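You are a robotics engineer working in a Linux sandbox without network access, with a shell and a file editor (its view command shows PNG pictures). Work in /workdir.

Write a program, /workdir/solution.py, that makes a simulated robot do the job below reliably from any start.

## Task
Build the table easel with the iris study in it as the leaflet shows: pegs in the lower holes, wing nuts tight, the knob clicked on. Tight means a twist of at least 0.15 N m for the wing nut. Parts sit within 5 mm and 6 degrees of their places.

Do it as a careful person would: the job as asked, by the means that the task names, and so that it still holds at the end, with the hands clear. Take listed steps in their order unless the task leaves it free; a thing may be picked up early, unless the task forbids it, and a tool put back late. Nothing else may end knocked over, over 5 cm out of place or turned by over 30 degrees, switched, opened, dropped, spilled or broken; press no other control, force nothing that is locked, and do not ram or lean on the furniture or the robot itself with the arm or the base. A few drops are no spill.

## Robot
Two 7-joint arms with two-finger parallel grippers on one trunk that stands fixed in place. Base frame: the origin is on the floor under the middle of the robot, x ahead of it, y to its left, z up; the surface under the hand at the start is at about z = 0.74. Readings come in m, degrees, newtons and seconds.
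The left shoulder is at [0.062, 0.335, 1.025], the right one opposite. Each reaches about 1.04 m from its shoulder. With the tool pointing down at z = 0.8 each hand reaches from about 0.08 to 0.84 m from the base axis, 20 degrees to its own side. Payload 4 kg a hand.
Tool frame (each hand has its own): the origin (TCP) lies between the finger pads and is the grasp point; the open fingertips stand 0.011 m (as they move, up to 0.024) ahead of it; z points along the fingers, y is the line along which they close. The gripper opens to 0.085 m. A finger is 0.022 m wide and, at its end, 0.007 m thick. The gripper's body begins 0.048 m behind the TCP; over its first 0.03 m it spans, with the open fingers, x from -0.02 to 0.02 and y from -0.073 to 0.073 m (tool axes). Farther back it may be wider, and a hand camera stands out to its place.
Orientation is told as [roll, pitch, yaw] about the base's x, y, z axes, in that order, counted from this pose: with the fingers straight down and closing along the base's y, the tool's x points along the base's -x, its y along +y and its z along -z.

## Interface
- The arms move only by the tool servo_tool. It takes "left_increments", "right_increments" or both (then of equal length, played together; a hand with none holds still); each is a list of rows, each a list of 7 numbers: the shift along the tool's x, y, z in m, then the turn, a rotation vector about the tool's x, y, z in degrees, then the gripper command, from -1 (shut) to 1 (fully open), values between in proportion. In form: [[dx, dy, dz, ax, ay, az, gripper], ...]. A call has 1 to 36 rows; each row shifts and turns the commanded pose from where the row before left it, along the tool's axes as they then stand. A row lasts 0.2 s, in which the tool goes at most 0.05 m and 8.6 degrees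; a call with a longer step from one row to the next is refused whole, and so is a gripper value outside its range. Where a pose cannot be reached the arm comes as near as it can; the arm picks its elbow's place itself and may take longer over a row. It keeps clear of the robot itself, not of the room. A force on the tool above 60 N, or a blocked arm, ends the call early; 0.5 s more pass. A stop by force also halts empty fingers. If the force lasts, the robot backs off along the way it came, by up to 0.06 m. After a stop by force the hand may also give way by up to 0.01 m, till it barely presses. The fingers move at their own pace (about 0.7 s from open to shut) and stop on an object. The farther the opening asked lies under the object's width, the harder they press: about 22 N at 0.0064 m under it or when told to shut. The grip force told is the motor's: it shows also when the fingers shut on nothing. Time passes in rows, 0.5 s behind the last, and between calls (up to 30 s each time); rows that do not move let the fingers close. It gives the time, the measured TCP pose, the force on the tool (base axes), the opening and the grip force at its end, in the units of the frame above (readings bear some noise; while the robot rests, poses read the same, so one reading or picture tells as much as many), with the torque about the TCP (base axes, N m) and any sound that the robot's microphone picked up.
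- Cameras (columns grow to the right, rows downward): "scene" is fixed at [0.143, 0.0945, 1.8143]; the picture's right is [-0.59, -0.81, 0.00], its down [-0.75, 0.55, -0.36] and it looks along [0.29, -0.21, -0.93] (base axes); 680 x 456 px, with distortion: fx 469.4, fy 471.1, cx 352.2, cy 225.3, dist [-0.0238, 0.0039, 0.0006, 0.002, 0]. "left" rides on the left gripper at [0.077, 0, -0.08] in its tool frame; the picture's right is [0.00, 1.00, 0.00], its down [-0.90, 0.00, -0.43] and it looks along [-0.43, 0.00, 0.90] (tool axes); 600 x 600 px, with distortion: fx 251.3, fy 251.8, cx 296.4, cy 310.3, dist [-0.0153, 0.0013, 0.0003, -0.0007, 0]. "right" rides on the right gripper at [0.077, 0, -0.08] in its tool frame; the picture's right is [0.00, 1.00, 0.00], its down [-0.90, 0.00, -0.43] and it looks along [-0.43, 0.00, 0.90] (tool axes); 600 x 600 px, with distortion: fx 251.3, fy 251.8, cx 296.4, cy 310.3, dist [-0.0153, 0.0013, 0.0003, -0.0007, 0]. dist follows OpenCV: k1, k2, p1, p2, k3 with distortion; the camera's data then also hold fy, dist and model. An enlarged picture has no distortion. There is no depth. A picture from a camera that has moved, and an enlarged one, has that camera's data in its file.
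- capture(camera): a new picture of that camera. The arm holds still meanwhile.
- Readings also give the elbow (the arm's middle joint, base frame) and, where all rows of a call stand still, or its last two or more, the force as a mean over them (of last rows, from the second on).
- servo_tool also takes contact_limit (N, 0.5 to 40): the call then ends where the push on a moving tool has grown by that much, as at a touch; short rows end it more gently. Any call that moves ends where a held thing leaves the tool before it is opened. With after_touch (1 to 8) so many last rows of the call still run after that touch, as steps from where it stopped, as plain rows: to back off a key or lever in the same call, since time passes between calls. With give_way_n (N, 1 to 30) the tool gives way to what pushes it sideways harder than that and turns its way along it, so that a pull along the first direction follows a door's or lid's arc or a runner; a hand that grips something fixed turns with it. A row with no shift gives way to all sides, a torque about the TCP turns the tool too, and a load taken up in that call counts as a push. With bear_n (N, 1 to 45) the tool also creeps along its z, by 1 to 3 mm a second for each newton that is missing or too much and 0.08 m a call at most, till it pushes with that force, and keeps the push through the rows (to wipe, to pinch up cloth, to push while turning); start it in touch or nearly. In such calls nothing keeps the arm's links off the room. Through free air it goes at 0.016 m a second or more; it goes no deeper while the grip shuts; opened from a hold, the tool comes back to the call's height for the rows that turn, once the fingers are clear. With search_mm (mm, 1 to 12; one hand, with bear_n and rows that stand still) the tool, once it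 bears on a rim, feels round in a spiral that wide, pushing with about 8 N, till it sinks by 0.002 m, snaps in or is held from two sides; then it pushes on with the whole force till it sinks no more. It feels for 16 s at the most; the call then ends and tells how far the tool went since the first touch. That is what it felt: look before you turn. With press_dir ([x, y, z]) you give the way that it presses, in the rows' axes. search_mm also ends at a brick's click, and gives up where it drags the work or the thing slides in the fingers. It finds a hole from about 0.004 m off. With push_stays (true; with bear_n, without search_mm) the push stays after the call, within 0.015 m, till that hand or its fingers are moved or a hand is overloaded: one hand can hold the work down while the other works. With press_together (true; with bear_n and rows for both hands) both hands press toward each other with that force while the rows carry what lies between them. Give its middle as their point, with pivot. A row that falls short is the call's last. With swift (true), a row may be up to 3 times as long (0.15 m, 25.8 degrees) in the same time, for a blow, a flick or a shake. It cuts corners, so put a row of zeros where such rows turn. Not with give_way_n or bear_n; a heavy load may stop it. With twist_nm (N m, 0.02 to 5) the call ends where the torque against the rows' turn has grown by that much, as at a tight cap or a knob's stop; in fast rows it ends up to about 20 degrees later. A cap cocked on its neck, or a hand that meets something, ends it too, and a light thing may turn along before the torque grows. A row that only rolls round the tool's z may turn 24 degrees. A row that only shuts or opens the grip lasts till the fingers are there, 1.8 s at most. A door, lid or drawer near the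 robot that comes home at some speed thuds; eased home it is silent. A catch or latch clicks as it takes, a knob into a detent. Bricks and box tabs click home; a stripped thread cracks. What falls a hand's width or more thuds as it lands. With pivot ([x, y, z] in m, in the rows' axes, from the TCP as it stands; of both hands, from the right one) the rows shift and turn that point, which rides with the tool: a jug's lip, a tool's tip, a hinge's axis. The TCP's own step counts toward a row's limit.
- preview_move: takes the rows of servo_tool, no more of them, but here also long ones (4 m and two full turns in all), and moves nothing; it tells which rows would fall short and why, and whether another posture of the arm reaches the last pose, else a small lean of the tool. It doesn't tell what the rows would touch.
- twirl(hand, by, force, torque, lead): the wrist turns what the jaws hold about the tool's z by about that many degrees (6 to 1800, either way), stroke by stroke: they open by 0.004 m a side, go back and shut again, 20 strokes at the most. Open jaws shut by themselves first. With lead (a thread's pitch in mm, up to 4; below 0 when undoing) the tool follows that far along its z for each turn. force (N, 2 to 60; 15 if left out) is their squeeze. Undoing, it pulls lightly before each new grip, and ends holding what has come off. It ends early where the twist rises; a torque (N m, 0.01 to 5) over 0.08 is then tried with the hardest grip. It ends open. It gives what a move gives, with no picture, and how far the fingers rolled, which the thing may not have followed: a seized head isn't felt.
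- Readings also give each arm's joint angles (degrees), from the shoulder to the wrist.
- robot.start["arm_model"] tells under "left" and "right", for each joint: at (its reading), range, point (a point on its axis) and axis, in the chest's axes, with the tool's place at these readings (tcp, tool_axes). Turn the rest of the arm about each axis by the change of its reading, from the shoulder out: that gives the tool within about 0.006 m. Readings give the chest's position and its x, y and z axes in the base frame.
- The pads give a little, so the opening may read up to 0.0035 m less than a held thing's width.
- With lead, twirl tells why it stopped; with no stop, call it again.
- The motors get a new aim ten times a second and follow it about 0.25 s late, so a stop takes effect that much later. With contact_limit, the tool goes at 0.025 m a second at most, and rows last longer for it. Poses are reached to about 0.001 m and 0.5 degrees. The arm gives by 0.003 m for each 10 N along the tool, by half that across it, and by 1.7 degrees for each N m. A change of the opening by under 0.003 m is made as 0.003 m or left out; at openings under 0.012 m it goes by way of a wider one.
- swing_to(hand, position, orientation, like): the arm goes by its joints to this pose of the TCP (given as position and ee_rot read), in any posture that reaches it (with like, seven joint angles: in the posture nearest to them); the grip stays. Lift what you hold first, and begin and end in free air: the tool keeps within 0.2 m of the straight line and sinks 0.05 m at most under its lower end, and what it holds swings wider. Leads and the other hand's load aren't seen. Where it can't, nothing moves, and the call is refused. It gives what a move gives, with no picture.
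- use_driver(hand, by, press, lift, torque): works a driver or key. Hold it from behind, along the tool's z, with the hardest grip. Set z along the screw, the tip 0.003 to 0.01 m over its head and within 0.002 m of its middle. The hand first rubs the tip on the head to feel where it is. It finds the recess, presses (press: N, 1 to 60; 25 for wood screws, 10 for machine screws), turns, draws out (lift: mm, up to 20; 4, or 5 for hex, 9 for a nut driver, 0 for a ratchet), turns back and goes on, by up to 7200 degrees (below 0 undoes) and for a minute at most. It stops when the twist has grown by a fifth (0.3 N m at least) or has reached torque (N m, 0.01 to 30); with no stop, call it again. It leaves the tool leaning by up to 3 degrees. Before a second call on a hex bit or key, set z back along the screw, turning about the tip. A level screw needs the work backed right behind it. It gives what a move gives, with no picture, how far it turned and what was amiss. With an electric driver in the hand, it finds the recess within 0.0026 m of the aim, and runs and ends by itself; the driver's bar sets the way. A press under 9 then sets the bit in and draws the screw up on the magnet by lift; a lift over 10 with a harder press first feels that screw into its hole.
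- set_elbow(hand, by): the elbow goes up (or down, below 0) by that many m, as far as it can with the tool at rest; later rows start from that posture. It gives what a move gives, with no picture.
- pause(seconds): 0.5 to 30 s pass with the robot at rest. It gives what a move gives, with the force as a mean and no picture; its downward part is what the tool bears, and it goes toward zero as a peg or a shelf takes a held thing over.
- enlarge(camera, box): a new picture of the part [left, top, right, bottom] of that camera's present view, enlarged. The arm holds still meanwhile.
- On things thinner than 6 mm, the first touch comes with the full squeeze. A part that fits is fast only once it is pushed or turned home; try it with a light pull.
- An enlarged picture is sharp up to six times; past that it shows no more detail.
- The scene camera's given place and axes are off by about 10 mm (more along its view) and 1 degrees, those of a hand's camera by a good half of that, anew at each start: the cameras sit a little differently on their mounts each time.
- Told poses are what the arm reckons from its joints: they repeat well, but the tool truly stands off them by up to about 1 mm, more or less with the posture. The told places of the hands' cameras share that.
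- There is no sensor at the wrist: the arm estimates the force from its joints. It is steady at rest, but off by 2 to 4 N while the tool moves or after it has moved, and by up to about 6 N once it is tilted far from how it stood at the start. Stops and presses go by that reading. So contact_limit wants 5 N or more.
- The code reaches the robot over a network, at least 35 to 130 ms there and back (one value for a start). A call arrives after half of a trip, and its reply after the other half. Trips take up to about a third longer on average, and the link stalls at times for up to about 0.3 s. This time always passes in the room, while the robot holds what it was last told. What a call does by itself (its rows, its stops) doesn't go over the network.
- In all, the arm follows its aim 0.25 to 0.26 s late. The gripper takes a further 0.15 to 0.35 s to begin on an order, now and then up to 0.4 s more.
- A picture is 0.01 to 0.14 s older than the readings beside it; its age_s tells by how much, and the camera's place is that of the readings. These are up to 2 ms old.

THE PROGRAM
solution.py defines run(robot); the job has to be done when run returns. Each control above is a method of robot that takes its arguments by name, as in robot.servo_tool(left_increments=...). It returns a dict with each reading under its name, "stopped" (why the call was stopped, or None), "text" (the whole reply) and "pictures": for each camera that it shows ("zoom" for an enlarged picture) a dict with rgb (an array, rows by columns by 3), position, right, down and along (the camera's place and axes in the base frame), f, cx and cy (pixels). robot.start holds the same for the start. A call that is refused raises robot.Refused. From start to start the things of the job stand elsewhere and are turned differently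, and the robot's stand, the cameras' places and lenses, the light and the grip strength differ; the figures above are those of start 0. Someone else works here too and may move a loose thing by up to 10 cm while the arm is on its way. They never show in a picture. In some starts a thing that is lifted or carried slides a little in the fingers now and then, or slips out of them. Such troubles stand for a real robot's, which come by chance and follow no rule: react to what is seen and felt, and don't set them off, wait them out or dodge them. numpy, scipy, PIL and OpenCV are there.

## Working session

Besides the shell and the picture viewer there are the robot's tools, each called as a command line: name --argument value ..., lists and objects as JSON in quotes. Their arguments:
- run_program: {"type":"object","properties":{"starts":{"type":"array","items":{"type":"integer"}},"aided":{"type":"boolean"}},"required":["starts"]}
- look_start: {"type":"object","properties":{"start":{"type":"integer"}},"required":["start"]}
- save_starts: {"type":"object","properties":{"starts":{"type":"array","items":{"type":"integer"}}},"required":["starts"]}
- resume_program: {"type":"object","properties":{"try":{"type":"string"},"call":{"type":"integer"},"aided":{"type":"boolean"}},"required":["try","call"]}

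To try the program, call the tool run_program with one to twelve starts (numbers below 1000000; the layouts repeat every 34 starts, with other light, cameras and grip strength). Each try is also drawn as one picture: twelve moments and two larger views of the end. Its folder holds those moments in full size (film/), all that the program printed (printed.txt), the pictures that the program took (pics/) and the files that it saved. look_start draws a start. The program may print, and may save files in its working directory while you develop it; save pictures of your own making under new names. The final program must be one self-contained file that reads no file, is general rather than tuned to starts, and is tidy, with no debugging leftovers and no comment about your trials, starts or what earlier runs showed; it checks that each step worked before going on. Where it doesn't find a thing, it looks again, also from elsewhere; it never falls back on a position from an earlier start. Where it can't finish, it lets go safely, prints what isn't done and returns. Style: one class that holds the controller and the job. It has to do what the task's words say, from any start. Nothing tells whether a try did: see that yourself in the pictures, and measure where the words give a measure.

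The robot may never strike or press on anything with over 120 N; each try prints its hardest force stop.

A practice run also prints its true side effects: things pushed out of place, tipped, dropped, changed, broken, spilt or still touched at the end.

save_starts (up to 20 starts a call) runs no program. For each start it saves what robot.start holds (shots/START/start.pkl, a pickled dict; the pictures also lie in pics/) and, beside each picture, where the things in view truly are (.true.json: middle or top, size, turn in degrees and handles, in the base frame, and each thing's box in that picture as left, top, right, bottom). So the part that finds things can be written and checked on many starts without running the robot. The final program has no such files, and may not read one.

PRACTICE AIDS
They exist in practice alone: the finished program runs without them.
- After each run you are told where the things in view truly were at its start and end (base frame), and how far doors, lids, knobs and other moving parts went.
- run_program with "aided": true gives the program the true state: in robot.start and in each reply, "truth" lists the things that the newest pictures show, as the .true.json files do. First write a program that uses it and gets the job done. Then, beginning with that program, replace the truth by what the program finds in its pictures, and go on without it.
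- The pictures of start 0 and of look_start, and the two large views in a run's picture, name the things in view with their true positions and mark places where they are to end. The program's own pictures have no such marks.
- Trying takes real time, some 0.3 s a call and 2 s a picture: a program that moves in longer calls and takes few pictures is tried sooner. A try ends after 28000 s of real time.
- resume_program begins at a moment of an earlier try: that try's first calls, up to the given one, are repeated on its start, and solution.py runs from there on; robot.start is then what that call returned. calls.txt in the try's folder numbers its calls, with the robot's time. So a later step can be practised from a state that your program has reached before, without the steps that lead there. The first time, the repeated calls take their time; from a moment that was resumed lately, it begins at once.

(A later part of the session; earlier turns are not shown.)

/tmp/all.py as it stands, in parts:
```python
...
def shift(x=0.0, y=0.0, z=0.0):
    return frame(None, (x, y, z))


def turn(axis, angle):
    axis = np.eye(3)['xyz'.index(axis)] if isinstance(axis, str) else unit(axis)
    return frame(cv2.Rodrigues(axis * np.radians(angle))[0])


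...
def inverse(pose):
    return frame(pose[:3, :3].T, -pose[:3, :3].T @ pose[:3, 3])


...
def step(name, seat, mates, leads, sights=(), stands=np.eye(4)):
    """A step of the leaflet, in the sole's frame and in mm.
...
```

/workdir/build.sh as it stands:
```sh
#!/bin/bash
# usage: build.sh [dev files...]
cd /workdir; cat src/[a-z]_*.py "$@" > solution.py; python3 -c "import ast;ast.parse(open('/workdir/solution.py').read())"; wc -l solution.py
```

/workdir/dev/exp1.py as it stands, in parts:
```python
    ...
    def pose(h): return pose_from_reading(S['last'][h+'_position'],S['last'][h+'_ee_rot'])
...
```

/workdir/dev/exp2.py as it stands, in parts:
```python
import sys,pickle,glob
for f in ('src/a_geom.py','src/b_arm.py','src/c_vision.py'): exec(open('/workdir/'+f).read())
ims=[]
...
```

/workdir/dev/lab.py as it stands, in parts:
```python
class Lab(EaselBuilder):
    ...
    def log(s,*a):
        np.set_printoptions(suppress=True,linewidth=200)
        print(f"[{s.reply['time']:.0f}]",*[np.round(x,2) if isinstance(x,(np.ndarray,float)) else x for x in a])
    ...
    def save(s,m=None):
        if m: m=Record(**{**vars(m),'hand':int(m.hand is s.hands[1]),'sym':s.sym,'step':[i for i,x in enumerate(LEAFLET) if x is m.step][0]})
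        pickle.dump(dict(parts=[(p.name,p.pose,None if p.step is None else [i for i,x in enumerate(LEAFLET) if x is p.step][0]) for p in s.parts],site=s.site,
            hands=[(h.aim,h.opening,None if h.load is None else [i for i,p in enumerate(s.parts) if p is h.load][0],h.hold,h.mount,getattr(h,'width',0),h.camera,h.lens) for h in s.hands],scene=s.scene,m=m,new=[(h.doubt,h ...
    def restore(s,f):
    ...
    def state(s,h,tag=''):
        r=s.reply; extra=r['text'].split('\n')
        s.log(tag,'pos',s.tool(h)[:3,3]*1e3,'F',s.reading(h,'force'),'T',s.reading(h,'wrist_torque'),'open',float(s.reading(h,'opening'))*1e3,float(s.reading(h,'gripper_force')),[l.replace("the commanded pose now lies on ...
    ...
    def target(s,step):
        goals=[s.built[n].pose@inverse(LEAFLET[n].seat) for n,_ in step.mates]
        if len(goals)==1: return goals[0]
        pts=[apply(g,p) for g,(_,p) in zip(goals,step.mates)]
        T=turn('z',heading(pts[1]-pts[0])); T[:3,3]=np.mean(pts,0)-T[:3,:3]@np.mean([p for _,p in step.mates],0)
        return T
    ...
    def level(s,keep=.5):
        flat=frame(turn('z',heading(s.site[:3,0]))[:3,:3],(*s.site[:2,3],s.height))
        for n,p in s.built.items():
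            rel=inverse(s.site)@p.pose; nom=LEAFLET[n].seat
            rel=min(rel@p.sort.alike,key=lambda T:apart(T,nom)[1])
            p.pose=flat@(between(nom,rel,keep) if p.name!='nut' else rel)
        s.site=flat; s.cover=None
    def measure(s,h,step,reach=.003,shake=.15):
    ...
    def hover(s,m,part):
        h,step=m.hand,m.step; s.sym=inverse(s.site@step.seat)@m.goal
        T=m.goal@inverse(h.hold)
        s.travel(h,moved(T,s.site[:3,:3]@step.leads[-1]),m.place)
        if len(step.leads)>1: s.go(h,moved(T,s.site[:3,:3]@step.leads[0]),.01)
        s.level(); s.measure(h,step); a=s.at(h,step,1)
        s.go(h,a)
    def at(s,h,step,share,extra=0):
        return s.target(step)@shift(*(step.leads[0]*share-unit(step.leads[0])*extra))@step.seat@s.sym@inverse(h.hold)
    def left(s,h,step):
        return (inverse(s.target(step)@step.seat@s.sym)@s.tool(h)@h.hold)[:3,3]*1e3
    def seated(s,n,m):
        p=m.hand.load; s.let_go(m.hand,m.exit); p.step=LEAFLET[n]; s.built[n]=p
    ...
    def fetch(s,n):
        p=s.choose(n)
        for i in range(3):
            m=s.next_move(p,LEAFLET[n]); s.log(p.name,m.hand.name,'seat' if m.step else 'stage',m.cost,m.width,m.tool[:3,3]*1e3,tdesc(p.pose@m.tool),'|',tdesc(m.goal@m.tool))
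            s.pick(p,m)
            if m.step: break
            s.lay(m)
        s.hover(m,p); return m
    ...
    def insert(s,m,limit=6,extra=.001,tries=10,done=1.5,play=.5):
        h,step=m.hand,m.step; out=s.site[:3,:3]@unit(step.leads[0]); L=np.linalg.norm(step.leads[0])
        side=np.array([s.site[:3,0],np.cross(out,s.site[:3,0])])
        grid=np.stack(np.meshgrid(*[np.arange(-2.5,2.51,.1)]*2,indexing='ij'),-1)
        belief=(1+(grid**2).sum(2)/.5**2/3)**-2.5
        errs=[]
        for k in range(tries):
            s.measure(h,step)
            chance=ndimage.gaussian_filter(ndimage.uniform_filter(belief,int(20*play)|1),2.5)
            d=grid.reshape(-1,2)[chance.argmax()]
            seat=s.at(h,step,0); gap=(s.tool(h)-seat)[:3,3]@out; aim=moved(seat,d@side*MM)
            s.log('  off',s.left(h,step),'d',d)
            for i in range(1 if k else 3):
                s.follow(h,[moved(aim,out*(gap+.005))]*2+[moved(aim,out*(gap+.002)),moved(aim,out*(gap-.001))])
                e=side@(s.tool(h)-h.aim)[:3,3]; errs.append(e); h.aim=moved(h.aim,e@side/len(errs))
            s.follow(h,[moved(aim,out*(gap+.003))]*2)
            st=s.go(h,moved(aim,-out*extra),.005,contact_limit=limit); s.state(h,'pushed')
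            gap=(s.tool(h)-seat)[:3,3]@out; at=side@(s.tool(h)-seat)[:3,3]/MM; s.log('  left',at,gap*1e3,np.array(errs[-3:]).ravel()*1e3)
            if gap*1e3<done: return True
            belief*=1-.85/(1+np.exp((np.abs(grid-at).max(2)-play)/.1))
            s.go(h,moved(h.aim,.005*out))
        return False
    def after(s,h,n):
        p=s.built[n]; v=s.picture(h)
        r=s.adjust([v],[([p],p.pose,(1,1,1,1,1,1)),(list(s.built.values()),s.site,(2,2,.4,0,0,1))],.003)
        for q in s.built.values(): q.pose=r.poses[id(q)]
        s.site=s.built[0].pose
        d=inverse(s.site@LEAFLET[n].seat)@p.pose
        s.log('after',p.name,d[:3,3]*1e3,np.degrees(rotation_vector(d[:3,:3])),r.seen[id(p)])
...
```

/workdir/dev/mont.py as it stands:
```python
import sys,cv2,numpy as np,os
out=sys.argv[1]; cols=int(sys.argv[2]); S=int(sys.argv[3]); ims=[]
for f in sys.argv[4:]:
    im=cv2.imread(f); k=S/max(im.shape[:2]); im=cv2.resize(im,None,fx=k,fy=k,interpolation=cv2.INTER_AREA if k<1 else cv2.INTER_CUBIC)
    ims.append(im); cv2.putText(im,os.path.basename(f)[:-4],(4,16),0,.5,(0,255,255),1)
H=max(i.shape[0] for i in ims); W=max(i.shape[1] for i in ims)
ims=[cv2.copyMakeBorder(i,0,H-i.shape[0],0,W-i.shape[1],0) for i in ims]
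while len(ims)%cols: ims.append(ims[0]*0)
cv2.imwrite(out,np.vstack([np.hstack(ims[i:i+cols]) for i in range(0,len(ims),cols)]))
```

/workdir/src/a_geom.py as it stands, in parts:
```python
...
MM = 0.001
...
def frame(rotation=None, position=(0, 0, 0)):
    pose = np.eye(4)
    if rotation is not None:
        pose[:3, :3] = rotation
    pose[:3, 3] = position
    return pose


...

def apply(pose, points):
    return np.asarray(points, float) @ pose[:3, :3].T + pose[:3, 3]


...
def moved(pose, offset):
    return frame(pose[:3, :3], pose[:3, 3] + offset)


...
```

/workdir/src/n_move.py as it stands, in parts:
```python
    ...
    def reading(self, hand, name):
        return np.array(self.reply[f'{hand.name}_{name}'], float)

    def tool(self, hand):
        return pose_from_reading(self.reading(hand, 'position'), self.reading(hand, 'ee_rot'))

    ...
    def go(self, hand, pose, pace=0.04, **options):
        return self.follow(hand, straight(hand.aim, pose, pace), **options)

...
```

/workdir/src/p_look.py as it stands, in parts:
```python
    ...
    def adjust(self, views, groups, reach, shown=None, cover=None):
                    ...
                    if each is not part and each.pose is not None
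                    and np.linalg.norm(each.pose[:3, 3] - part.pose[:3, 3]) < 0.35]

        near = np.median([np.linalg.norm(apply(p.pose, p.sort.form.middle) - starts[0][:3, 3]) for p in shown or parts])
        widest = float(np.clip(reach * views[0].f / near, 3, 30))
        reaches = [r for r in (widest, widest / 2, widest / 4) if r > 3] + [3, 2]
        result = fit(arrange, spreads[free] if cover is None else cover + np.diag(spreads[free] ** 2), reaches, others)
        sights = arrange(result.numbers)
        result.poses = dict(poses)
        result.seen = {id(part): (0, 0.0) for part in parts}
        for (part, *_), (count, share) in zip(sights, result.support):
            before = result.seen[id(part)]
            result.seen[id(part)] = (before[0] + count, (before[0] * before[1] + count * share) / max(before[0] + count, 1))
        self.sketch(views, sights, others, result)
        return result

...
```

resume_program --try "019_start0" --call 232

```text
start 0: the program ran to its end; ended at 408 s after 12 calls; force stops 0; side effects: easel ledge is still touched; picture: runs/021_start0/film.png
truly, at the start (base frame, m): weighted easel sole middle [0.485, -0.125, 0.754], turned -90.0 degrees; easel foot middle [0.414, 0.034, 0.766], turned 82.0 degrees; easel upright middle [0.514, 0.099, 0.749], turned -90.0 degrees; ledge peg middle [0.286, -0.081, 0.747], turned -109.0 degrees; easel foot middle [0.636, -0.227, 0.766], turned -174.0 degrees; easel upright middle [0.473, -0.322, 0.749], turned -108.0 degrees; ledge peg middle [0.331, -0.154, 0.747], turned -92.0 degrees; picture ledge middle [0.597, -0.527, 0.748], turned -55.0 degrees; top rail middle [0.325, -0.37, 0.746], turned 79.0 degrees; easel mast middle [0.487, 0.135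, 0.752], turned -178.0 degrees; iris study middle [0.635, -0.021, 0.819], turned -99.0 degrees; picture clamp middle [0.386, -0.092, 0.749], turned -3.0 degrees; brush trough middle [0.468, 0.185, 0.748], turned 178.0 degrees; wing nut middle [0.553, -0.205, 0.746], turned -150.0 degrees; wing nut middle [0.286, -0.156, 0.746], turned -89.0 degrees; mast knob middle [0.42, -0.214, 0.748], turned -109.0 degrees
truly, at the end (base frame, m): weighted easel sole middle [0.486, -0.125, 0.754], turned -90.0 degrees; easel foot middle [0.481, -0.054, 0.766], turned -90.0 degrees; easel upright middle [0.486, -0.054, 0.852], turned -90.0 degrees; ledge peg middle [0.476, -0.194, 0.809], turned -77.0 degrees; easel foot middle [0.482, -0.194, 0.766], turned -90.0 degrees; easel upright middle [0.487, -0.194, 0.852], turned -89.0 degrees; ledge peg middle [0.475, -0.054, 0.809], turned -90.0 degrees; picture ledge middle [0.575, -0.122, 0.966], turned -90.0 degrees; top rail middle [0.325, -0.37, 0.746], turned 79.0 degrees; easel mast middle [0.487, 0.135, 0.752], turned -178.0 degrees; iris study middle [0.635, -0.021, 0.819], turned -99.0 degrees; picture clamp middle [0.34, -0.019, 0.749], turned 0.0 degrees; brush trough middle [0.42, -0.125, 0.768], turned 91.0 degrees; wing nut middle [0.699, 0.079, 0.746], turned -160.0 degrees; wing nut middle [0.286, -0.156, 0.746], turned -89.0 degrees; mast knob middle [0.559, 0.022, 0.748], turned -80.0 degrees
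resumed keys ['stopped', 'text', 'time', 'chest position', 'chest axes', 'pictures', 'arm_model']
[396] measure ledge [-0.33  0.06 -0.38 -0.32  1.8   1.51  2.17  0.02 -0.07 -0.32 -0.33  6.2 ] [('led', 250, 0.86), ('sol', 50, 0.86), ('foo', 49, 0.8), ('upr', 69, 0.96), ('upr', 10, 1.0), ('tro', 33, 0.85)] cpu 0.13
[396]    mates [[0.63, 53.62, -141.94], [6.56, 54.84, -142.04]]
[398] measure ledge [ 0.06 -0.23  0.3   1.96 -1.27 -1.17 -0.7  -0.29  0.13  0.06 -0.62  2.42] [('led', 260, 0.89), ('sol', 27, 0.78), ('foo', 46, 0.78), ('upr', 38, 0.82), ('tro', 96, 0.98)] cpu 0.12
[398]    mates [[0.17, -58.18, -141.27], [6.52, -57.03, -140.64]]
[400] measure ledge [ 0.13 -0.07 -0.22  1.14  6.68  0.89  0.43  0.17  0.17 -0.29 -0.26 -0.43] [('led', 150, 0.83), ('sol', 49, 0.76), ('foo', 51, 0.75), ('upr', 58, 0.95), ('foo', 34, 0.71), ('upr', 14, 1.0), ('peg', 8, 0.75), ('tro', 77, 1.0)] cpu 0.09
[400]    mates [[-93.31, 53.27, -142.84], [-87.06, 53.98, -142.07]]
[403] measure ledge [-0.01  0.15 -0.17  1.01 -6.84  0.84  1.01 -0.51  0.11  0.28 -0.16 -1.53] [('led', 256, 0.94), ('sol', 24, 0.88), ('foo', 36, 0.97), ('upr', 7, 0.43)] cpu 0.12
[403]    mates [[96.27, 51.7, -141.8], [102.36, 52.44, -142.11]]
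[405] measure ledge [-0.01  0.    0.16  0.65 -1.61 -0.02 -0.55  0.48  0.19  0.2  -0.37  0.74] [('led', 240, 0.88), ('sol', 67, 0.81), ('foo', 53, 0.72), ('upr', 102, 0.96), ('foo', 20, 0.9), ('peg', 14, 1.0), ('tro', 33, 0.88)] cpu 0.12
[405]    mates [[0.31, 94.8, -142.53], [6.82, 95.14, -142.98]]
[408] measure ledge [ 0.11 -0.07 -0.11 -0.92  0.69 -1.33 -0.85 -0.5  -0.03 -0.71 -0.59  1.44] [('led', 252, 0.92), ('sol', 43, 0.88), ('foo', 53, 0.62), ('upr', 108, 0.79), ('tro', 119, 0.99)] cpu 0.12
[408]    mates [[-0.19, -96.14, -142.5], [6.26, -95.66, -142.07]]
```

```bash
cd /workdir && python3 dev/mont.py /tmp/m.png 3 600 runs/021_start0/fit00[1-6].png
```

```text
(no output)
```

View /tmp/m.png

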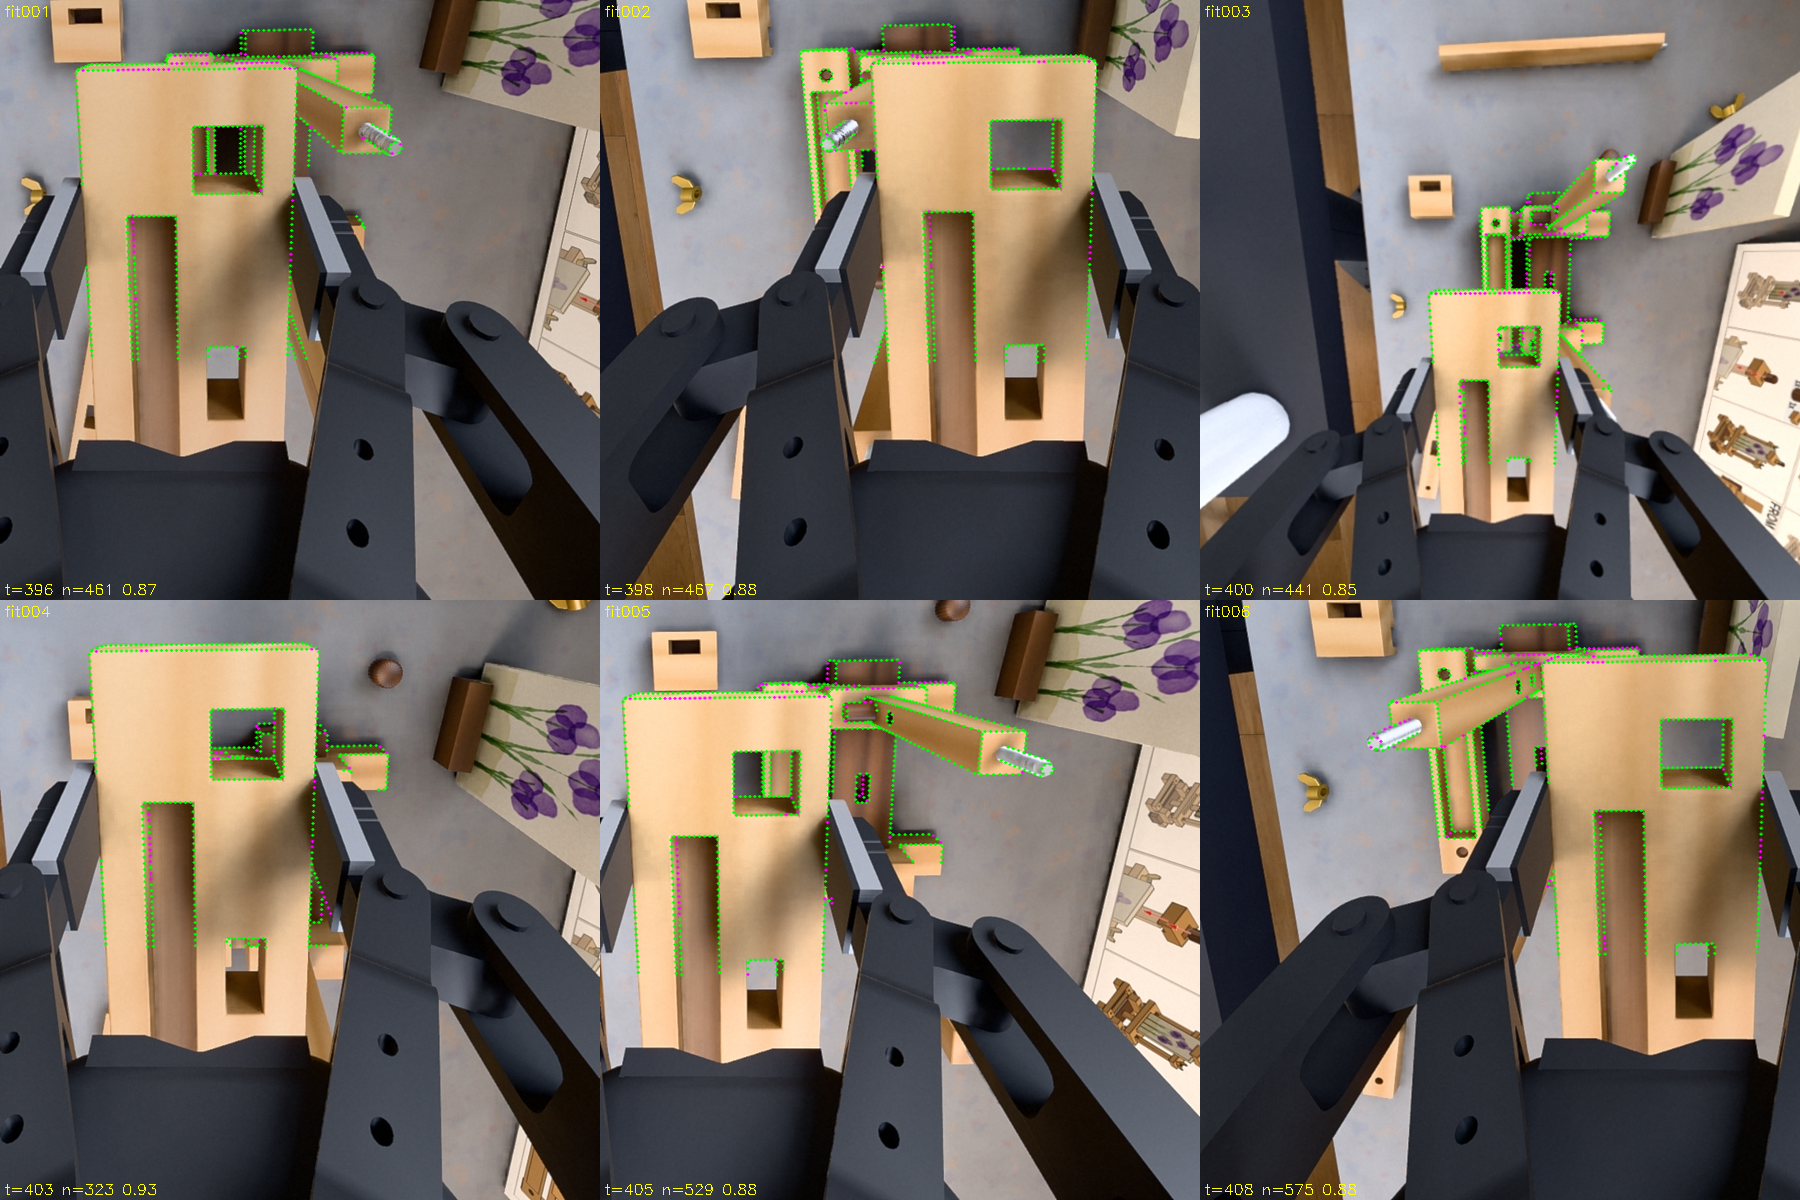

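```bash
cd /workdir && python3 - <<'E'
s=open('src/a_geom.py').read()
s=s.replace('''def apply(pose, points):''','''def rigid(pose):
    """The pose, rid of rounding errors."""
    return frame(Rotation.from_matrix(pose[:3, :3]).as_matrix(), pose[:3, 3])


def apply(pose, points):''')
open('src/a_geom.py','w').write(s)
s=open('src/p_look.py').read()
s=s.replace("result.poses = dict(poses)","result.poses = {key: rigid(pose) for key, pose in poses.items()}")
open('src/p_look.py','w').write(s)
E
cat > dev/t1.py <<'E'

def run(robot):
    s=Lab(robot); s.restore((19,232)); m=s.m; h=m.hand; step=m.step
    s.log(s.sym,np.linalg.det(s.site),np.linalg.det(h.hold)); s.sym=np.eye(4); h.hold=rigid(h.hold); s.site=rigid(s.site)
    for p in s.parts: p.pose=rigid(p.pose)
    s.level(0)
    R=s.site[:3,:3]; T=s.at(h,step,1)
    for off in ((140,-70,0),(140,70,0),(0,-70,0),(0,70,0),(0,0,0)):
        s.go(h,moved(T,R@np.array(off)*MM),.02); s.measure(h,step)
    s.go(h,s.at(h,step,121/142),.005); s.measure(h,step); s.save(m)
    s.go(h,s.at(h,step,118/142),.005); s.log(s.left(h,step))
    s.go(h,s.at(h,step,100/142),.005,contact_limit=6); s.state(h,'pushed'); s.log(s.left(h,step)); s.measure(h,step)
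E
./build.sh dev/aid.py dev/lab.py dev/t1.py
```

```text
1449 solution.py
```

resume_program --try "019_start0" --call 232

```text
start 0: the program ran to its end; ended at 411 s after 15 calls; force stops 0; side effects: easel ledge is still touched; picture: runs/022_start0/film.png
truly, at the start (base frame, m): weighted easel sole middle [0.485, -0.125, 0.754], turned -90.0 degrees; easel foot middle [0.414, 0.034, 0.766], turned 82.0 degrees; easel upright middle [0.514, 0.099, 0.749], turned -90.0 degrees; ledge peg middle [0.286, -0.081, 0.747], turned -109.0 degrees; easel foot middle [0.636, -0.227, 0.766], turned -174.0 degrees; easel upright middle [0.473, -0.322, 0.749], turned -108.0 degrees; ledge peg middle [0.331, -0.154, 0.747], turned -92.0 degrees; picture ledge middle [0.597, -0.527, 0.748], turned -55.0 degrees; top rail middle [0.325, -0.37, 0.746], turned 79.0 degrees; easel mast middle [0.487, 0.135, 0.752], turned -178.0 degrees; iris study middle [0.635, -0.021, 0.819], turned -99.0 degrees; picture clamp middle [0.386, -0.092, 0.749], turned -3.0 degrees; brush trough middle [0.468, 0.185, 0.748], turned 178.0 degrees; wing nut middle [0.553, -0.205, 0.746], turned -150.0 degrees; wing nut middle [0.286, -0.156, 0.746], turned -89.0 degrees; mast knob middle [0.42, -0.214, 0.748], turned -109.0 degrees
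truly, at the end (base frame, m): weighted easel sole middle [0.486, -0.125, 0.754], turned -90.0 degrees; easel foot middle [0.481, -0.054, 0.766], turned -90.0 degrees; easel upright middle [0.485, -0.054, 0.853], turned -90.0 degrees; ledge peg middle [0.476, -0.194, 0.809], turned -76.0 degrees; easel foot middle [0.482, -0.194, 0.766], turned -90.0 degrees; easel upright middle [0.486, -0.194, 0.853], turned -89.0 degrees; ledge peg middle [0.475, -0.054, 0.809], turned -90.0 degrees; picture ledge middle [0.474, -0.124, 0.925], turned -90.0 degrees; top rail middle [0.325, -0.37, 0.746], turned 79.0 degrees; easel mast middle [0.487, 0.135, 0.752], turned -178.0 degrees; iris study middle [0.635, -0.021, 0.819], turned -99.0 degrees; picture clamp middle [0.34, -0.019, 0.749], turned 0.0 degrees; brush trough middle [0.42, -0.125, 0.768], turned 91.0 degrees; wing nut middle [0.699, 0.079, 0.746], turned -160.0 degrees; wing nut middle [0.286, -0.156, 0.746], turned -89.0 degrees; mast knob middle [0.559, 0.022, 0.748], turned -80.0 degrees
resumed keys ['stopped', 'text', 'time', 'chest position', 'chest axes', 'pictures', 'arm_model']
[394] [[ 1.04 -0.    0.    0.  ]
 [-0.    0.96  0.    0.  ]
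 [ 0.    0.    1.    0.  ]
 [ 0.    0.    0.    1.  ]] 1.0 1.0
[397] measure ledge [-0.07 -0.09 -0.12  0.72  5.07  0.64  2.13  0.41 -0.1  -0.46 -0.57  6.6 ] [('led', 152, 0.84), ('sol', 72, 0.89), ('foo', 54, 0.78), ('upr', 79, 0.96), ('foo', 32, 0.69), ('upr', 55, 0.93), ('peg', 9, 0.67), ('tro', 98, 0.96)] cpu 0.09
[397]    mates [[-138.84, 71.22, -142.78], [-138.78, 72.89, -141.91]]
[399] measure ledge [-0.01  0.02 -0.1  -0.06  0.58 -0.06 -0.5  -0.02  0.12 -0.01 -0.29 -0.11] [('led', 153, 0.88), ('sol', 69, 0.75), ('foo', 55, 0.85), ('upr', 80, 0.85), ('foo', 28, 0.82), ('upr', 29, 0.76), ('tro', 123, 0.94)] cpu 0.1
[399]    mates [[-138.14, -69.44, -143.3], [-137.88, -67.89, -142.4]]
[402] measure ledge [ 0.04  0.11 -0.27  2.09 -0.29  0.11  0.61 -0.23  0.22  0.49  0.28 -0.05] [('led', 247, 0.87), ('sol', 39, 0.82), ('foo', 54, 0.67), ('upr', 95, 0.96), ('foo', 9, 1.0), ('upr', 6, 0.67), ('tro', 40, 1.0)] cpu 0.13
[402]    mates [[1.81, 71.59, -141.52], [1.63, 72.07, -140.69]]
[405] measure ledge [ 0.08  0.    0.    0.23 -2.33 -0.02 -0.58 -0.31  0.14 -0.23 -0.26  0.04] [('led', 256, 0.89), ('sol', 21, 0.76), ('foo', 45, 0.76), ('upr', 55, 0.82), ('upr', 10, 1.0), ('tro', 92, 0.98)] cpu 0.13
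[405]    mates [[1.13, -70.41, -142.68], [1.01, -68.7, -142.07]]
[406] measure ledge [ 0.05  0.04  0.12  0.63 -1.54  0.53  0.12 -0.16 -0.01  0.15 -0.23  0.86] [('led', 258, 0.89), ('sol', 30, 0.93), ('foo', 46, 0.7), ('upr', 19, 0.89), ('tro', 17, 0.88)] cpu 0.12
[406]    mates [[1.84, -0.14, -142.02], [1.7, 1.64, -141.62]]
[408] measure ledge [-0.12  0.01  0.02  0.1  -0.2   0.15  0.14  0.04  0.03  0.02 -0.45 -0.18] [('led', 251, 0.88), ('sol', 21, 0.76), ('foo', 50, 0.86), ('upr', 25, 0.64), ('tro', 19, 0.95)] cpu 0.12
[408]    mates [[0.03, -0.32, -120.1], [-0.11, -1.03, -119.85]]
[408] saved 244
[409] [ -0.48   1.12 117.8 ]
[411] pushed pos [473.9 -76.4 940.6] F [ 0.2  0.6 -1.5] T [-0.03 -0.01  0.13] open 58.0 22.0 []
[411] [-0.33 -0.71 99.62]
[411] measure ledge [ 0.05 -0.01 -0.1   0.09  0.09 -0.07  0.17 -0.16  0.03  0.29 -0.02  0.23] [('led', 230, 0.91), ('sol', 20, 0.85), ('foo', 37, 0.78), ('upr', 27, 0.7), ('tro', 20, 0.9)] cpu 0.12
[411]    mates [[0.38, 0.3, -100.3], [0.19, 0.8, -99.95]]
```

```bash
cd /workdir && python3 dev/mont.py /tmp/m.png 4 450 runs/022_start0/fit00[1-7].png
```

```text
(no output)
```

View /tmp/m.png

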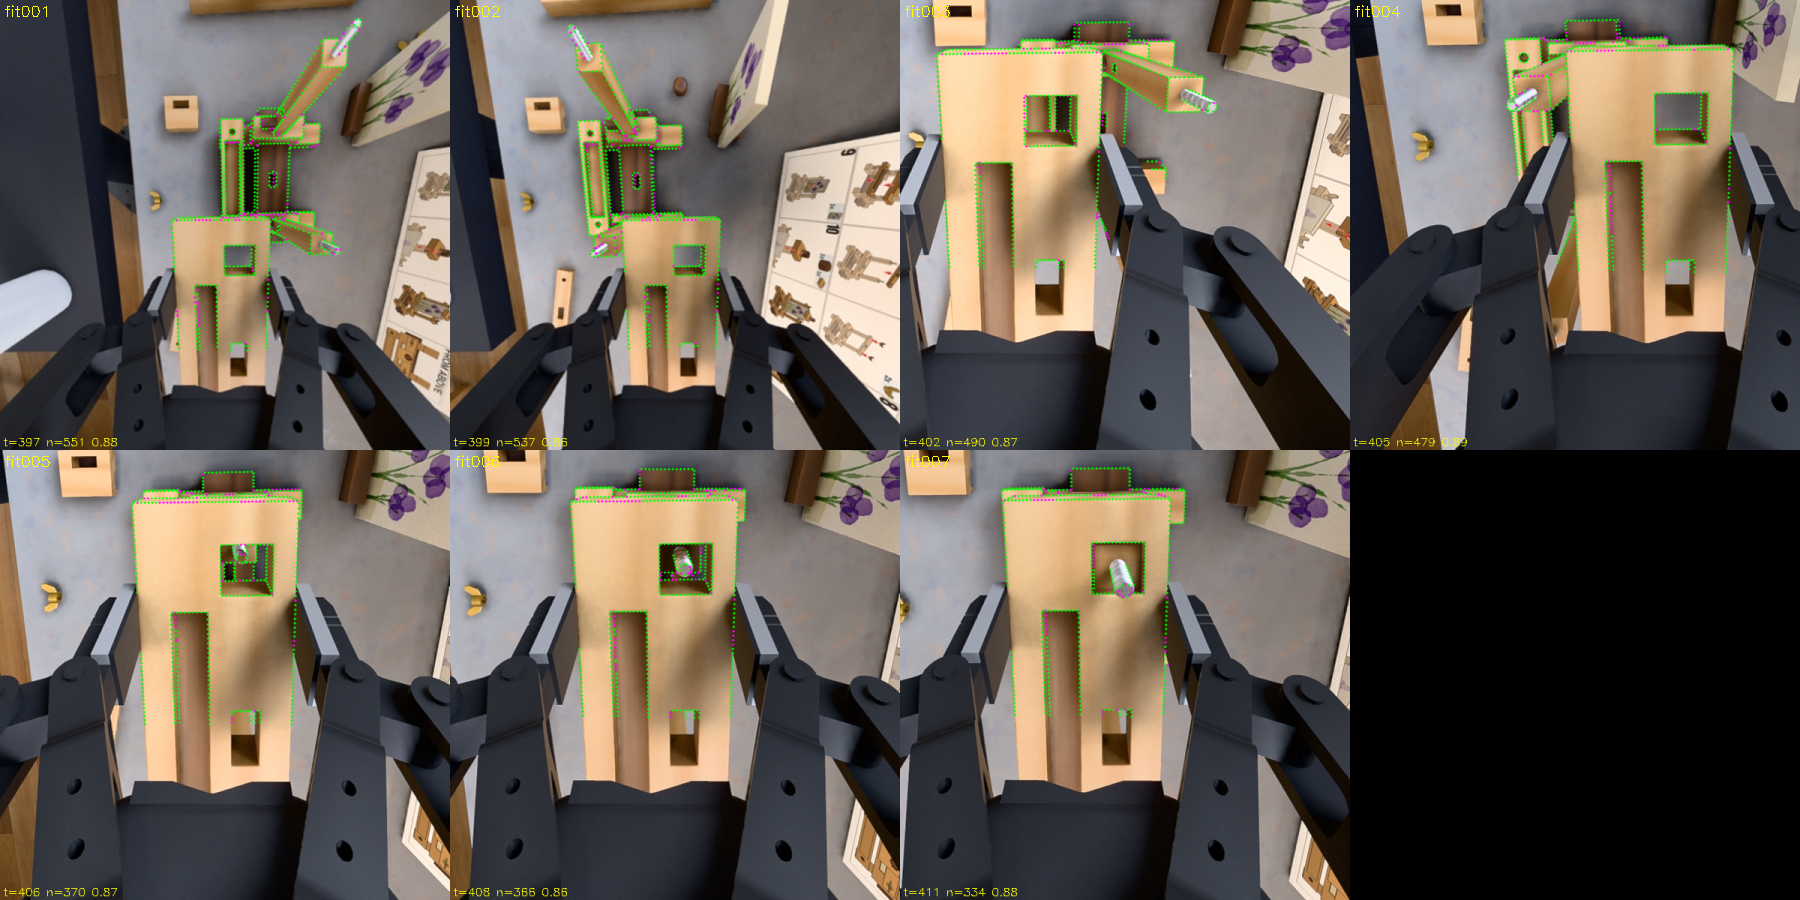

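```bash
cd /workdir && python3 - <<'E'
s=open('dev/lab.py').read()
s=s.replace("s.sym=inverse(s.site@step.seat)@m.goal","s.sym=rigid(inverse(s.site@step.seat)@m.goal)")
s=s.replace("""        s.level(); s.measure(h,step); a=s.at(h,step,1)""","""        s.level(); s.measure(h,step); a=s.at(h,step,1)
        if step.name in('rail',):
            sx=np.sign((s.tool(h)[:3,0]@s.site[:3,0]))
            for off in ((-sx*140,-60,0),(0,60,0)): s.go(h,moved(a,s.site[:3,:3]@np.array(off)*MM),.03); s.measure(h,step)
            a=s.at(h,step,1)""")
s=s.replace("""                e=side@(s.tool(h)-h.aim)[:3,3]; errs.append(e); h.aim=moved(h.aim,e@side/len(errs))""","""                errs.append(side@(s.tool(h)-aim)[:3,3])""")
s=s.replace("for i in range(1 if k else 3):","for i in range(1 if k else 2):")
open('dev/lab.py','w').write(s)
E
cat > dev/t1.py <<'E'

def run(robot):
    s=Lab(robot); s.restore((22,244)); m=s.m; h=m.hand; step=m.step; s.dumping=False
    R=s.site[:3,:3]
    for x,y,yaw in ((0,0,0),(.8,0,0),(0,.8,0),(-1.3,0,0),(0,-1.3,0),(0,0,.8),(1.8,1,0),(0,2,0),(0,0,0)):
        s.measure(h,step,shake=.5)
        P=lambda z:s.target(step)@shift(x*MM,y*MM,(z-113)*0+z*MM)@turn('z',yaw)@step.seat@s.sym@inverse(h.hold)
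        s.go(h,P(121)); s.go(h,P(116),.003); a=s.left(h,step)
        st=s.go(h,P(105),.005,contact_limit=6); s.log('TRY',(x,y,yaw),a,s.left(h,step),bool(st),s.reading(h,'wrist_torque'))
        if (x,y,yaw)==(0,0,0) and s.calls>260 and not st: break
        s.go(h,moved(P(121),0),.005)
    st=s.go(h,s.at(h,step,0,.001),.005,contact_limit=8); s.state(h,'pushed'); s.log(s.left(h,step)); s.measure(h,step)
    s.seated(8,m); s.after(h,8); s.save()
    m=s.fetch(9); s.save(m)
    if not s.insert(m,play=.8): return
    s.seated(9,m); s.after(m.hand,9); s.save()
    m=s.fetch(10); s.save(m)
E
./build.sh dev/aid.py dev/lab.py dev/t1.py
```

```text
1458 solution.py
```

resume_program --try "022_start0" --call 244

```text
start 0: the program crashed; ended at 507 s after 80 calls; force stops 0; side effects: none; picture: runs/023_start0/film.png
truly, at the start (base frame, m): weighted easel sole middle [0.485, -0.125, 0.754], turned -90.0 degrees; easel foot middle [0.414, 0.034, 0.766], turned 82.0 degrees; easel upright middle [0.514, 0.099, 0.749], turned -90.0 degrees; ledge peg middle [0.286, -0.081, 0.747], turned -109.0 degrees; easel foot middle [0.636, -0.227, 0.766], turned -174.0 degrees; easel upright middle [0.473, -0.322, 0.749], turned -108.0 degrees; ledge peg middle [0.331, -0.154, 0.747], turned -92.0 degrees; picture ledge middle [0.597, -0.527, 0.748], turned -55.0 degrees; top rail middle [0.325, -0.37, 0.746], turned 79.0 degrees; easel mast middle [0.487, 0.135, 0.752], turned -178.0 degrees; iris study middle [0.635, -0.021, 0.819], turned -99.0 degrees; picture clamp middle [0.386, -0.092, 0.749], turned -3.0 degrees; brush trough middle [0.468, 0.185, 0.748], turned 178.0 degrees; wing nut middle [0.553, -0.205, 0.746], turned -150.0 degrees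; wing nut middle [0.286, -0.156, 0.746], turned -89.0 degrees; mast knob middle [0.42, -0.214, 0.748], turned -109.0 degrees
truly, at the end (base frame, m): weighted easel sole middle [0.486, -0.125, 0.754], turned -90.0 degrees; easel foot middle [0.481, -0.054, 0.766], turned -90.0 degrees; easel upright middle [0.486, -0.054, 0.852], turned -90.0 degrees; easel foot middle [0.482, -0.194, 0.766], turned -90.0 degrees; easel upright middle [0.487, -0.194, 0.852], turned -90.0 degrees; picture ledge middle [0.475, -0.124, 0.824], turned -90.0 degrees; top rail middle [0.487, -0.124, 0.936], turned 91.0 degrees; easel mast middle [0.487, 0.135, 0.752], turned -178.0 degrees; iris study middle [0.635, -0.021, 0.819], turned -99.0 degrees; picture clamp middle [0.34, -0.019, 0.749], turned 0.0 degrees; brush trough middle [0.42, -0.125, 0.768], turned 91.0 degrees; wing nut middle [0.699, 0.079, 0.746], turned -160.0 degrees; wing nut middle [0.431, 0.096, 0.746], turned 139.0 degrees; mast knob middle [0.559, 0.022, 0.748], turned -80.0 degrees; picture rack middle [0.635, -0.021, 0.752], turned -99.0 degrees
 0.64 -0.35  0.13 -1.25 -0.21] [('rai', 142, 0.9), ('foo', 41, 0.98), ('upr', 15, 0.67), ('foo', 20, 0.85), ('upr', 57, 0.7), ('tro', 145, 0.97), ('led', 223, 0.74)] cpu 0.12
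[476]    mates [[-139.7, 61.33, -28.12], [-139.99, 61.12, -28.76]]
[478] measure rail [-0.11 -0.02 -0.03  0.25 -0.05 -0.04 -0.36 -0.67  0.17  0.37 -0.51 -0.59] [('rai', 192, 0.95), ('sol', 21, 0.86), ('foo', 20, 0.7), ('upr', 80, 0.75), ('upr', 15, 0.93), ('tro', 72, 0.99), ('led', 226, 0.96)] cpu 0.13
[478]    mates [[-1.13, -61.01, -29.05], [-0.99, -60.72, -28.61]]
[479] saved 307
[479] measure rail [ 0.03 -0.01 -0.05 -0.34 -0.77 -0.25 -0.08 -0.04 -0.07 -0.13 -0.22  0.8 ] [('rai', 198, 0.89), ('sol', 16, 0.88), ('foo', 25, 0.92), ('foo', 21, 0.95), ('tro', 135, 0.98), ('led', 57, 1.0)] cpu 0.12
[479]    mates [[-0.52, -0.45, -30.4], [-0.42, 0.02, -29.9]]
[479]   off [-0.67 -0.48 30.22] d [0. 0.]
[486] pushed pos [ 486.4 -111.5  956.4] F [-0.1 -1.5  3.3] T [-0.03 -0.03  0.11] open 28.4 21.3 []
[486]   left [-0.21  0.61] 0.64 [-0.42 -0.36 -0.52 -0.06]
[488] after rail [-0.15  0.69  0.55] [   0.28   -0.01 -179.98] (111, 0.972972972972973)
[488] saved 315
[488] nut right stage 5.1 0.03 [ 0.   20.85  5.02] (0.290,-0.156,0.767) tilt 15 dir -179 camup 0.3 | (0.480,0.056,0.767) tilt 15 dir 90 camup 0.3
[493] look nut [ 0.6  -2.    0.05  7.64] 139 0.83
[498] grip pos [ 291.3 -157.9  767.4] F [-0.5 -0.7  3.1] T [ 0.03 -0.12  0.02] open 34.0 21.8 []
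[499] lifted pos [ 291.1 -157.9  838. ] F [-0.9 -2.8  0.4] T [ 0.46 -0.03 -0.13] open 34.0 21.6 []
Traceback (most recent call last):
  File "solution.py", line 1458, in run
    m=s.fetch(10); s.save(m)
  File "solution.py", line 1384, in fetch
    s.lay(m)
    ~~~~~^^^
  File "solution.py", line 1328, in lay
    s.travel(h,moved(T,LIFT*UP),m.place); s.go(h,moved(T,.008*UP),.02); s.go(h,T,.004,contact_limit=6); s.state(h,'laid')
    ~~~~~~~~^^^^^^^^^^^^^^^^^^^^^^^^^^^^
  File "solution.py", line 871, in travel
    self.run_through(hand, queue)
    ~~~~~~~~~~~~~~~~^^^^^^^^^^^^^
  File "solution.py", line 878, in run_through
    raise Trouble(f'the {hand.name} arm was stopped: {stopped}')
<run_path>.Trouble: the right arm was stopped: stopped in row 2 (right hand): the held thing left the tool; the commanded pose is now the measured one
```

```bash
cd /workdir && grep -vE "measure|look|grip|lifted" runs/023_start0/printed.txt | cut -c1-220; python3 dev/mont.py /tmp/m.png 4 450 $(ls runs/023_start0/fit*.png | tail -12)
```

```text
resumed keys ['stopped', 'text', 'time', 'chest position', 'chest axes', '1.69 times; it has an f, cx and cy of its own', 'pictures', 'arm_model']
[408]    mates [[0.21, -0.31, -120.23], [0.04, -1.35, -120.15]]
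[412] TRY (0, 0, 0) [  0.29   0.19 115.64] [ -0.41  -0.31 104.54] False [ 0.18 -0.08  0.18]
[413]    mates [[0.09, 0.14, -121.23], [-0.05, 0.64, -120.88]]
[416] TRY (0.8, 0, 0) [  0.31  -0.64 116.15] [  0.31  -0.24 104.85] False [0.06 0.21 0.2 ]
[418]    mates [[-0.76, -0.06, -121.34], [-0.94, 0.59, -120.96]]
[421] TRY (0, 0.8, 0) [ -0.42   1.22 116.02] [ -0.12   0.72 104.82] False [ 0.12 -0.07  0.15]
[423]    mates [[0.52, -0.19, -120.95], [-0.05, -1.04, -120.2]]
[426] TRY (-1.3, 0, 0) [ -1.51  -0.06 115.79] [ -1.71   0.14 104.39] False [ 0.   -0.22  0.15]
[427]    mates [[1.83, -0.0, -120.73], [0.9, 0.57, -121.06]]
[431] TRY (0, -1.3, 0) [  0.17  -1.39 115.92] [  0.14  -1.05 104.95] False [-0.08 -0.16  0.12]
[432]    mates [[0.26, 1.67, -121.76], [-0.78, 0.96, -121.65]]
[436] TRY (0, 0, 0.8) [  0.19   0.53 116.05] [ -0.01   0.63 104.35] False [-0.12  0.    0.11]
[437]    mates [[0.42, 1.11, -121.12], [-0.76, -0.79, -120.56]]
[440] TRY (1.8, 1, 0) [  1.78   1.1  116.59] [  1.28   0.9  104.99] False [ 0.17 -0.04  0.12]
[442]    mates [[-1.4, -0.67, -121.47], [-2.62, -0.65, -120.95]]
[445] TRY (0, 2, 0) [  0.31   2.14 116.09] [ -0.35   2.65 112.48] True [ 0.09 -0.2   0.12]
[446]    mates [[0.65, -2.6, -121.22], [-0.62, -2.35, -121.22]]
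[450] TRY (0, 0, 0) [ -0.33   0.57 116.07] [  0.16  -0.24 105.15] False [ 0.04 -0.03  0.13]
[455] pushed pos [473.9 -76.7 840.6] F [ 0.2  0.5 -0.2] T [-0.07  0.06  0.14] open 58.0 21.5 []
[455] [-0.2  -0.74 -0.76]
[455]    mates [[0.21, 1.12, 0.02], [-1.08, 1.27, 1.14]]
[458] after ledge [-0.15  0.12 -0.72] [ 0.51  0.7  -0.24] (157, 0.8853503184713376)
[458] saved 293
[458] rail right seat 2.25 0.03 [14.    0.   25.74] (0.326,-0.357,0.766) tilt 0 dir -102 camup -0.0 | (0.485,-0.111,0.956) tilt 0 dir -94 camup -0.0
[474]    mates [[3.36, 3.54, -28.83], [2.59, 2.68, -30.36]]
[476]    mates [[-139.7, 61.33, -28.12], [-139.99, 61.12, -28.76]]
[478]    mates [[-1.13, -61.01, -29.05], [-0.99, -60.72, -28.61]]
[479] saved 307
[479]    mates [[-0.52, -0.45, -30.4], [-0.42, 0.02, -29.9]]
[479]   off [-0.67 -0.48 30.22] d [0. 0.]
[486] pushed pos [ 486.4 -111.5  956.4] F [-0.1 -1.5  3.3] T [-0.03 -0.03  0.11] open 28.4 21.3 []
[486]   left [-0.21  0.61] 0.64 [-0.42 -0.36 -0.52 -0.06]
[488] after rail [-0.15  0.69  0.55] [   0.28   -0.01 -179.98] (111, 0.972972972972973)
[488] saved 315
[488] nut right stage 5.1 0.03 [ 0.   20.85  5.02] (0.290,-0.156,0.767) tilt 15 dir -179 camup 0.3 | (0.480,0.056,0.767) tilt 15 dir 90 camup 0.3
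Traceback (most recent call last):
  File "solution.py", line 1458, in run
    m=s.fetch(10); s.save(m)
  File "solution.py", line 1384, in fetch
    s.lay(m)
    ~~~~~^^^
  File "solution.py", line 1328, in lay
    s.travel(h,moved(T,LIFT*UP),m.place); s.go(h,moved(T,.008*UP),.02); s.go(h,T,.004,contact_limit=6); s.state(h,'laid')
    ~~~~~~~~^^^^^^^^^^^^^^^^^^^^^^^^^^^^
  File "solution.py", line 871, in travel
    self.run_through(hand, queue)
    ~~~~~~~~~~~~~~~~^^^^^^^^^^^^^
  File "solution.py", line 878, in run_through
    raise Trouble(f'the {hand.name} arm was stopped: {stopped}')
```

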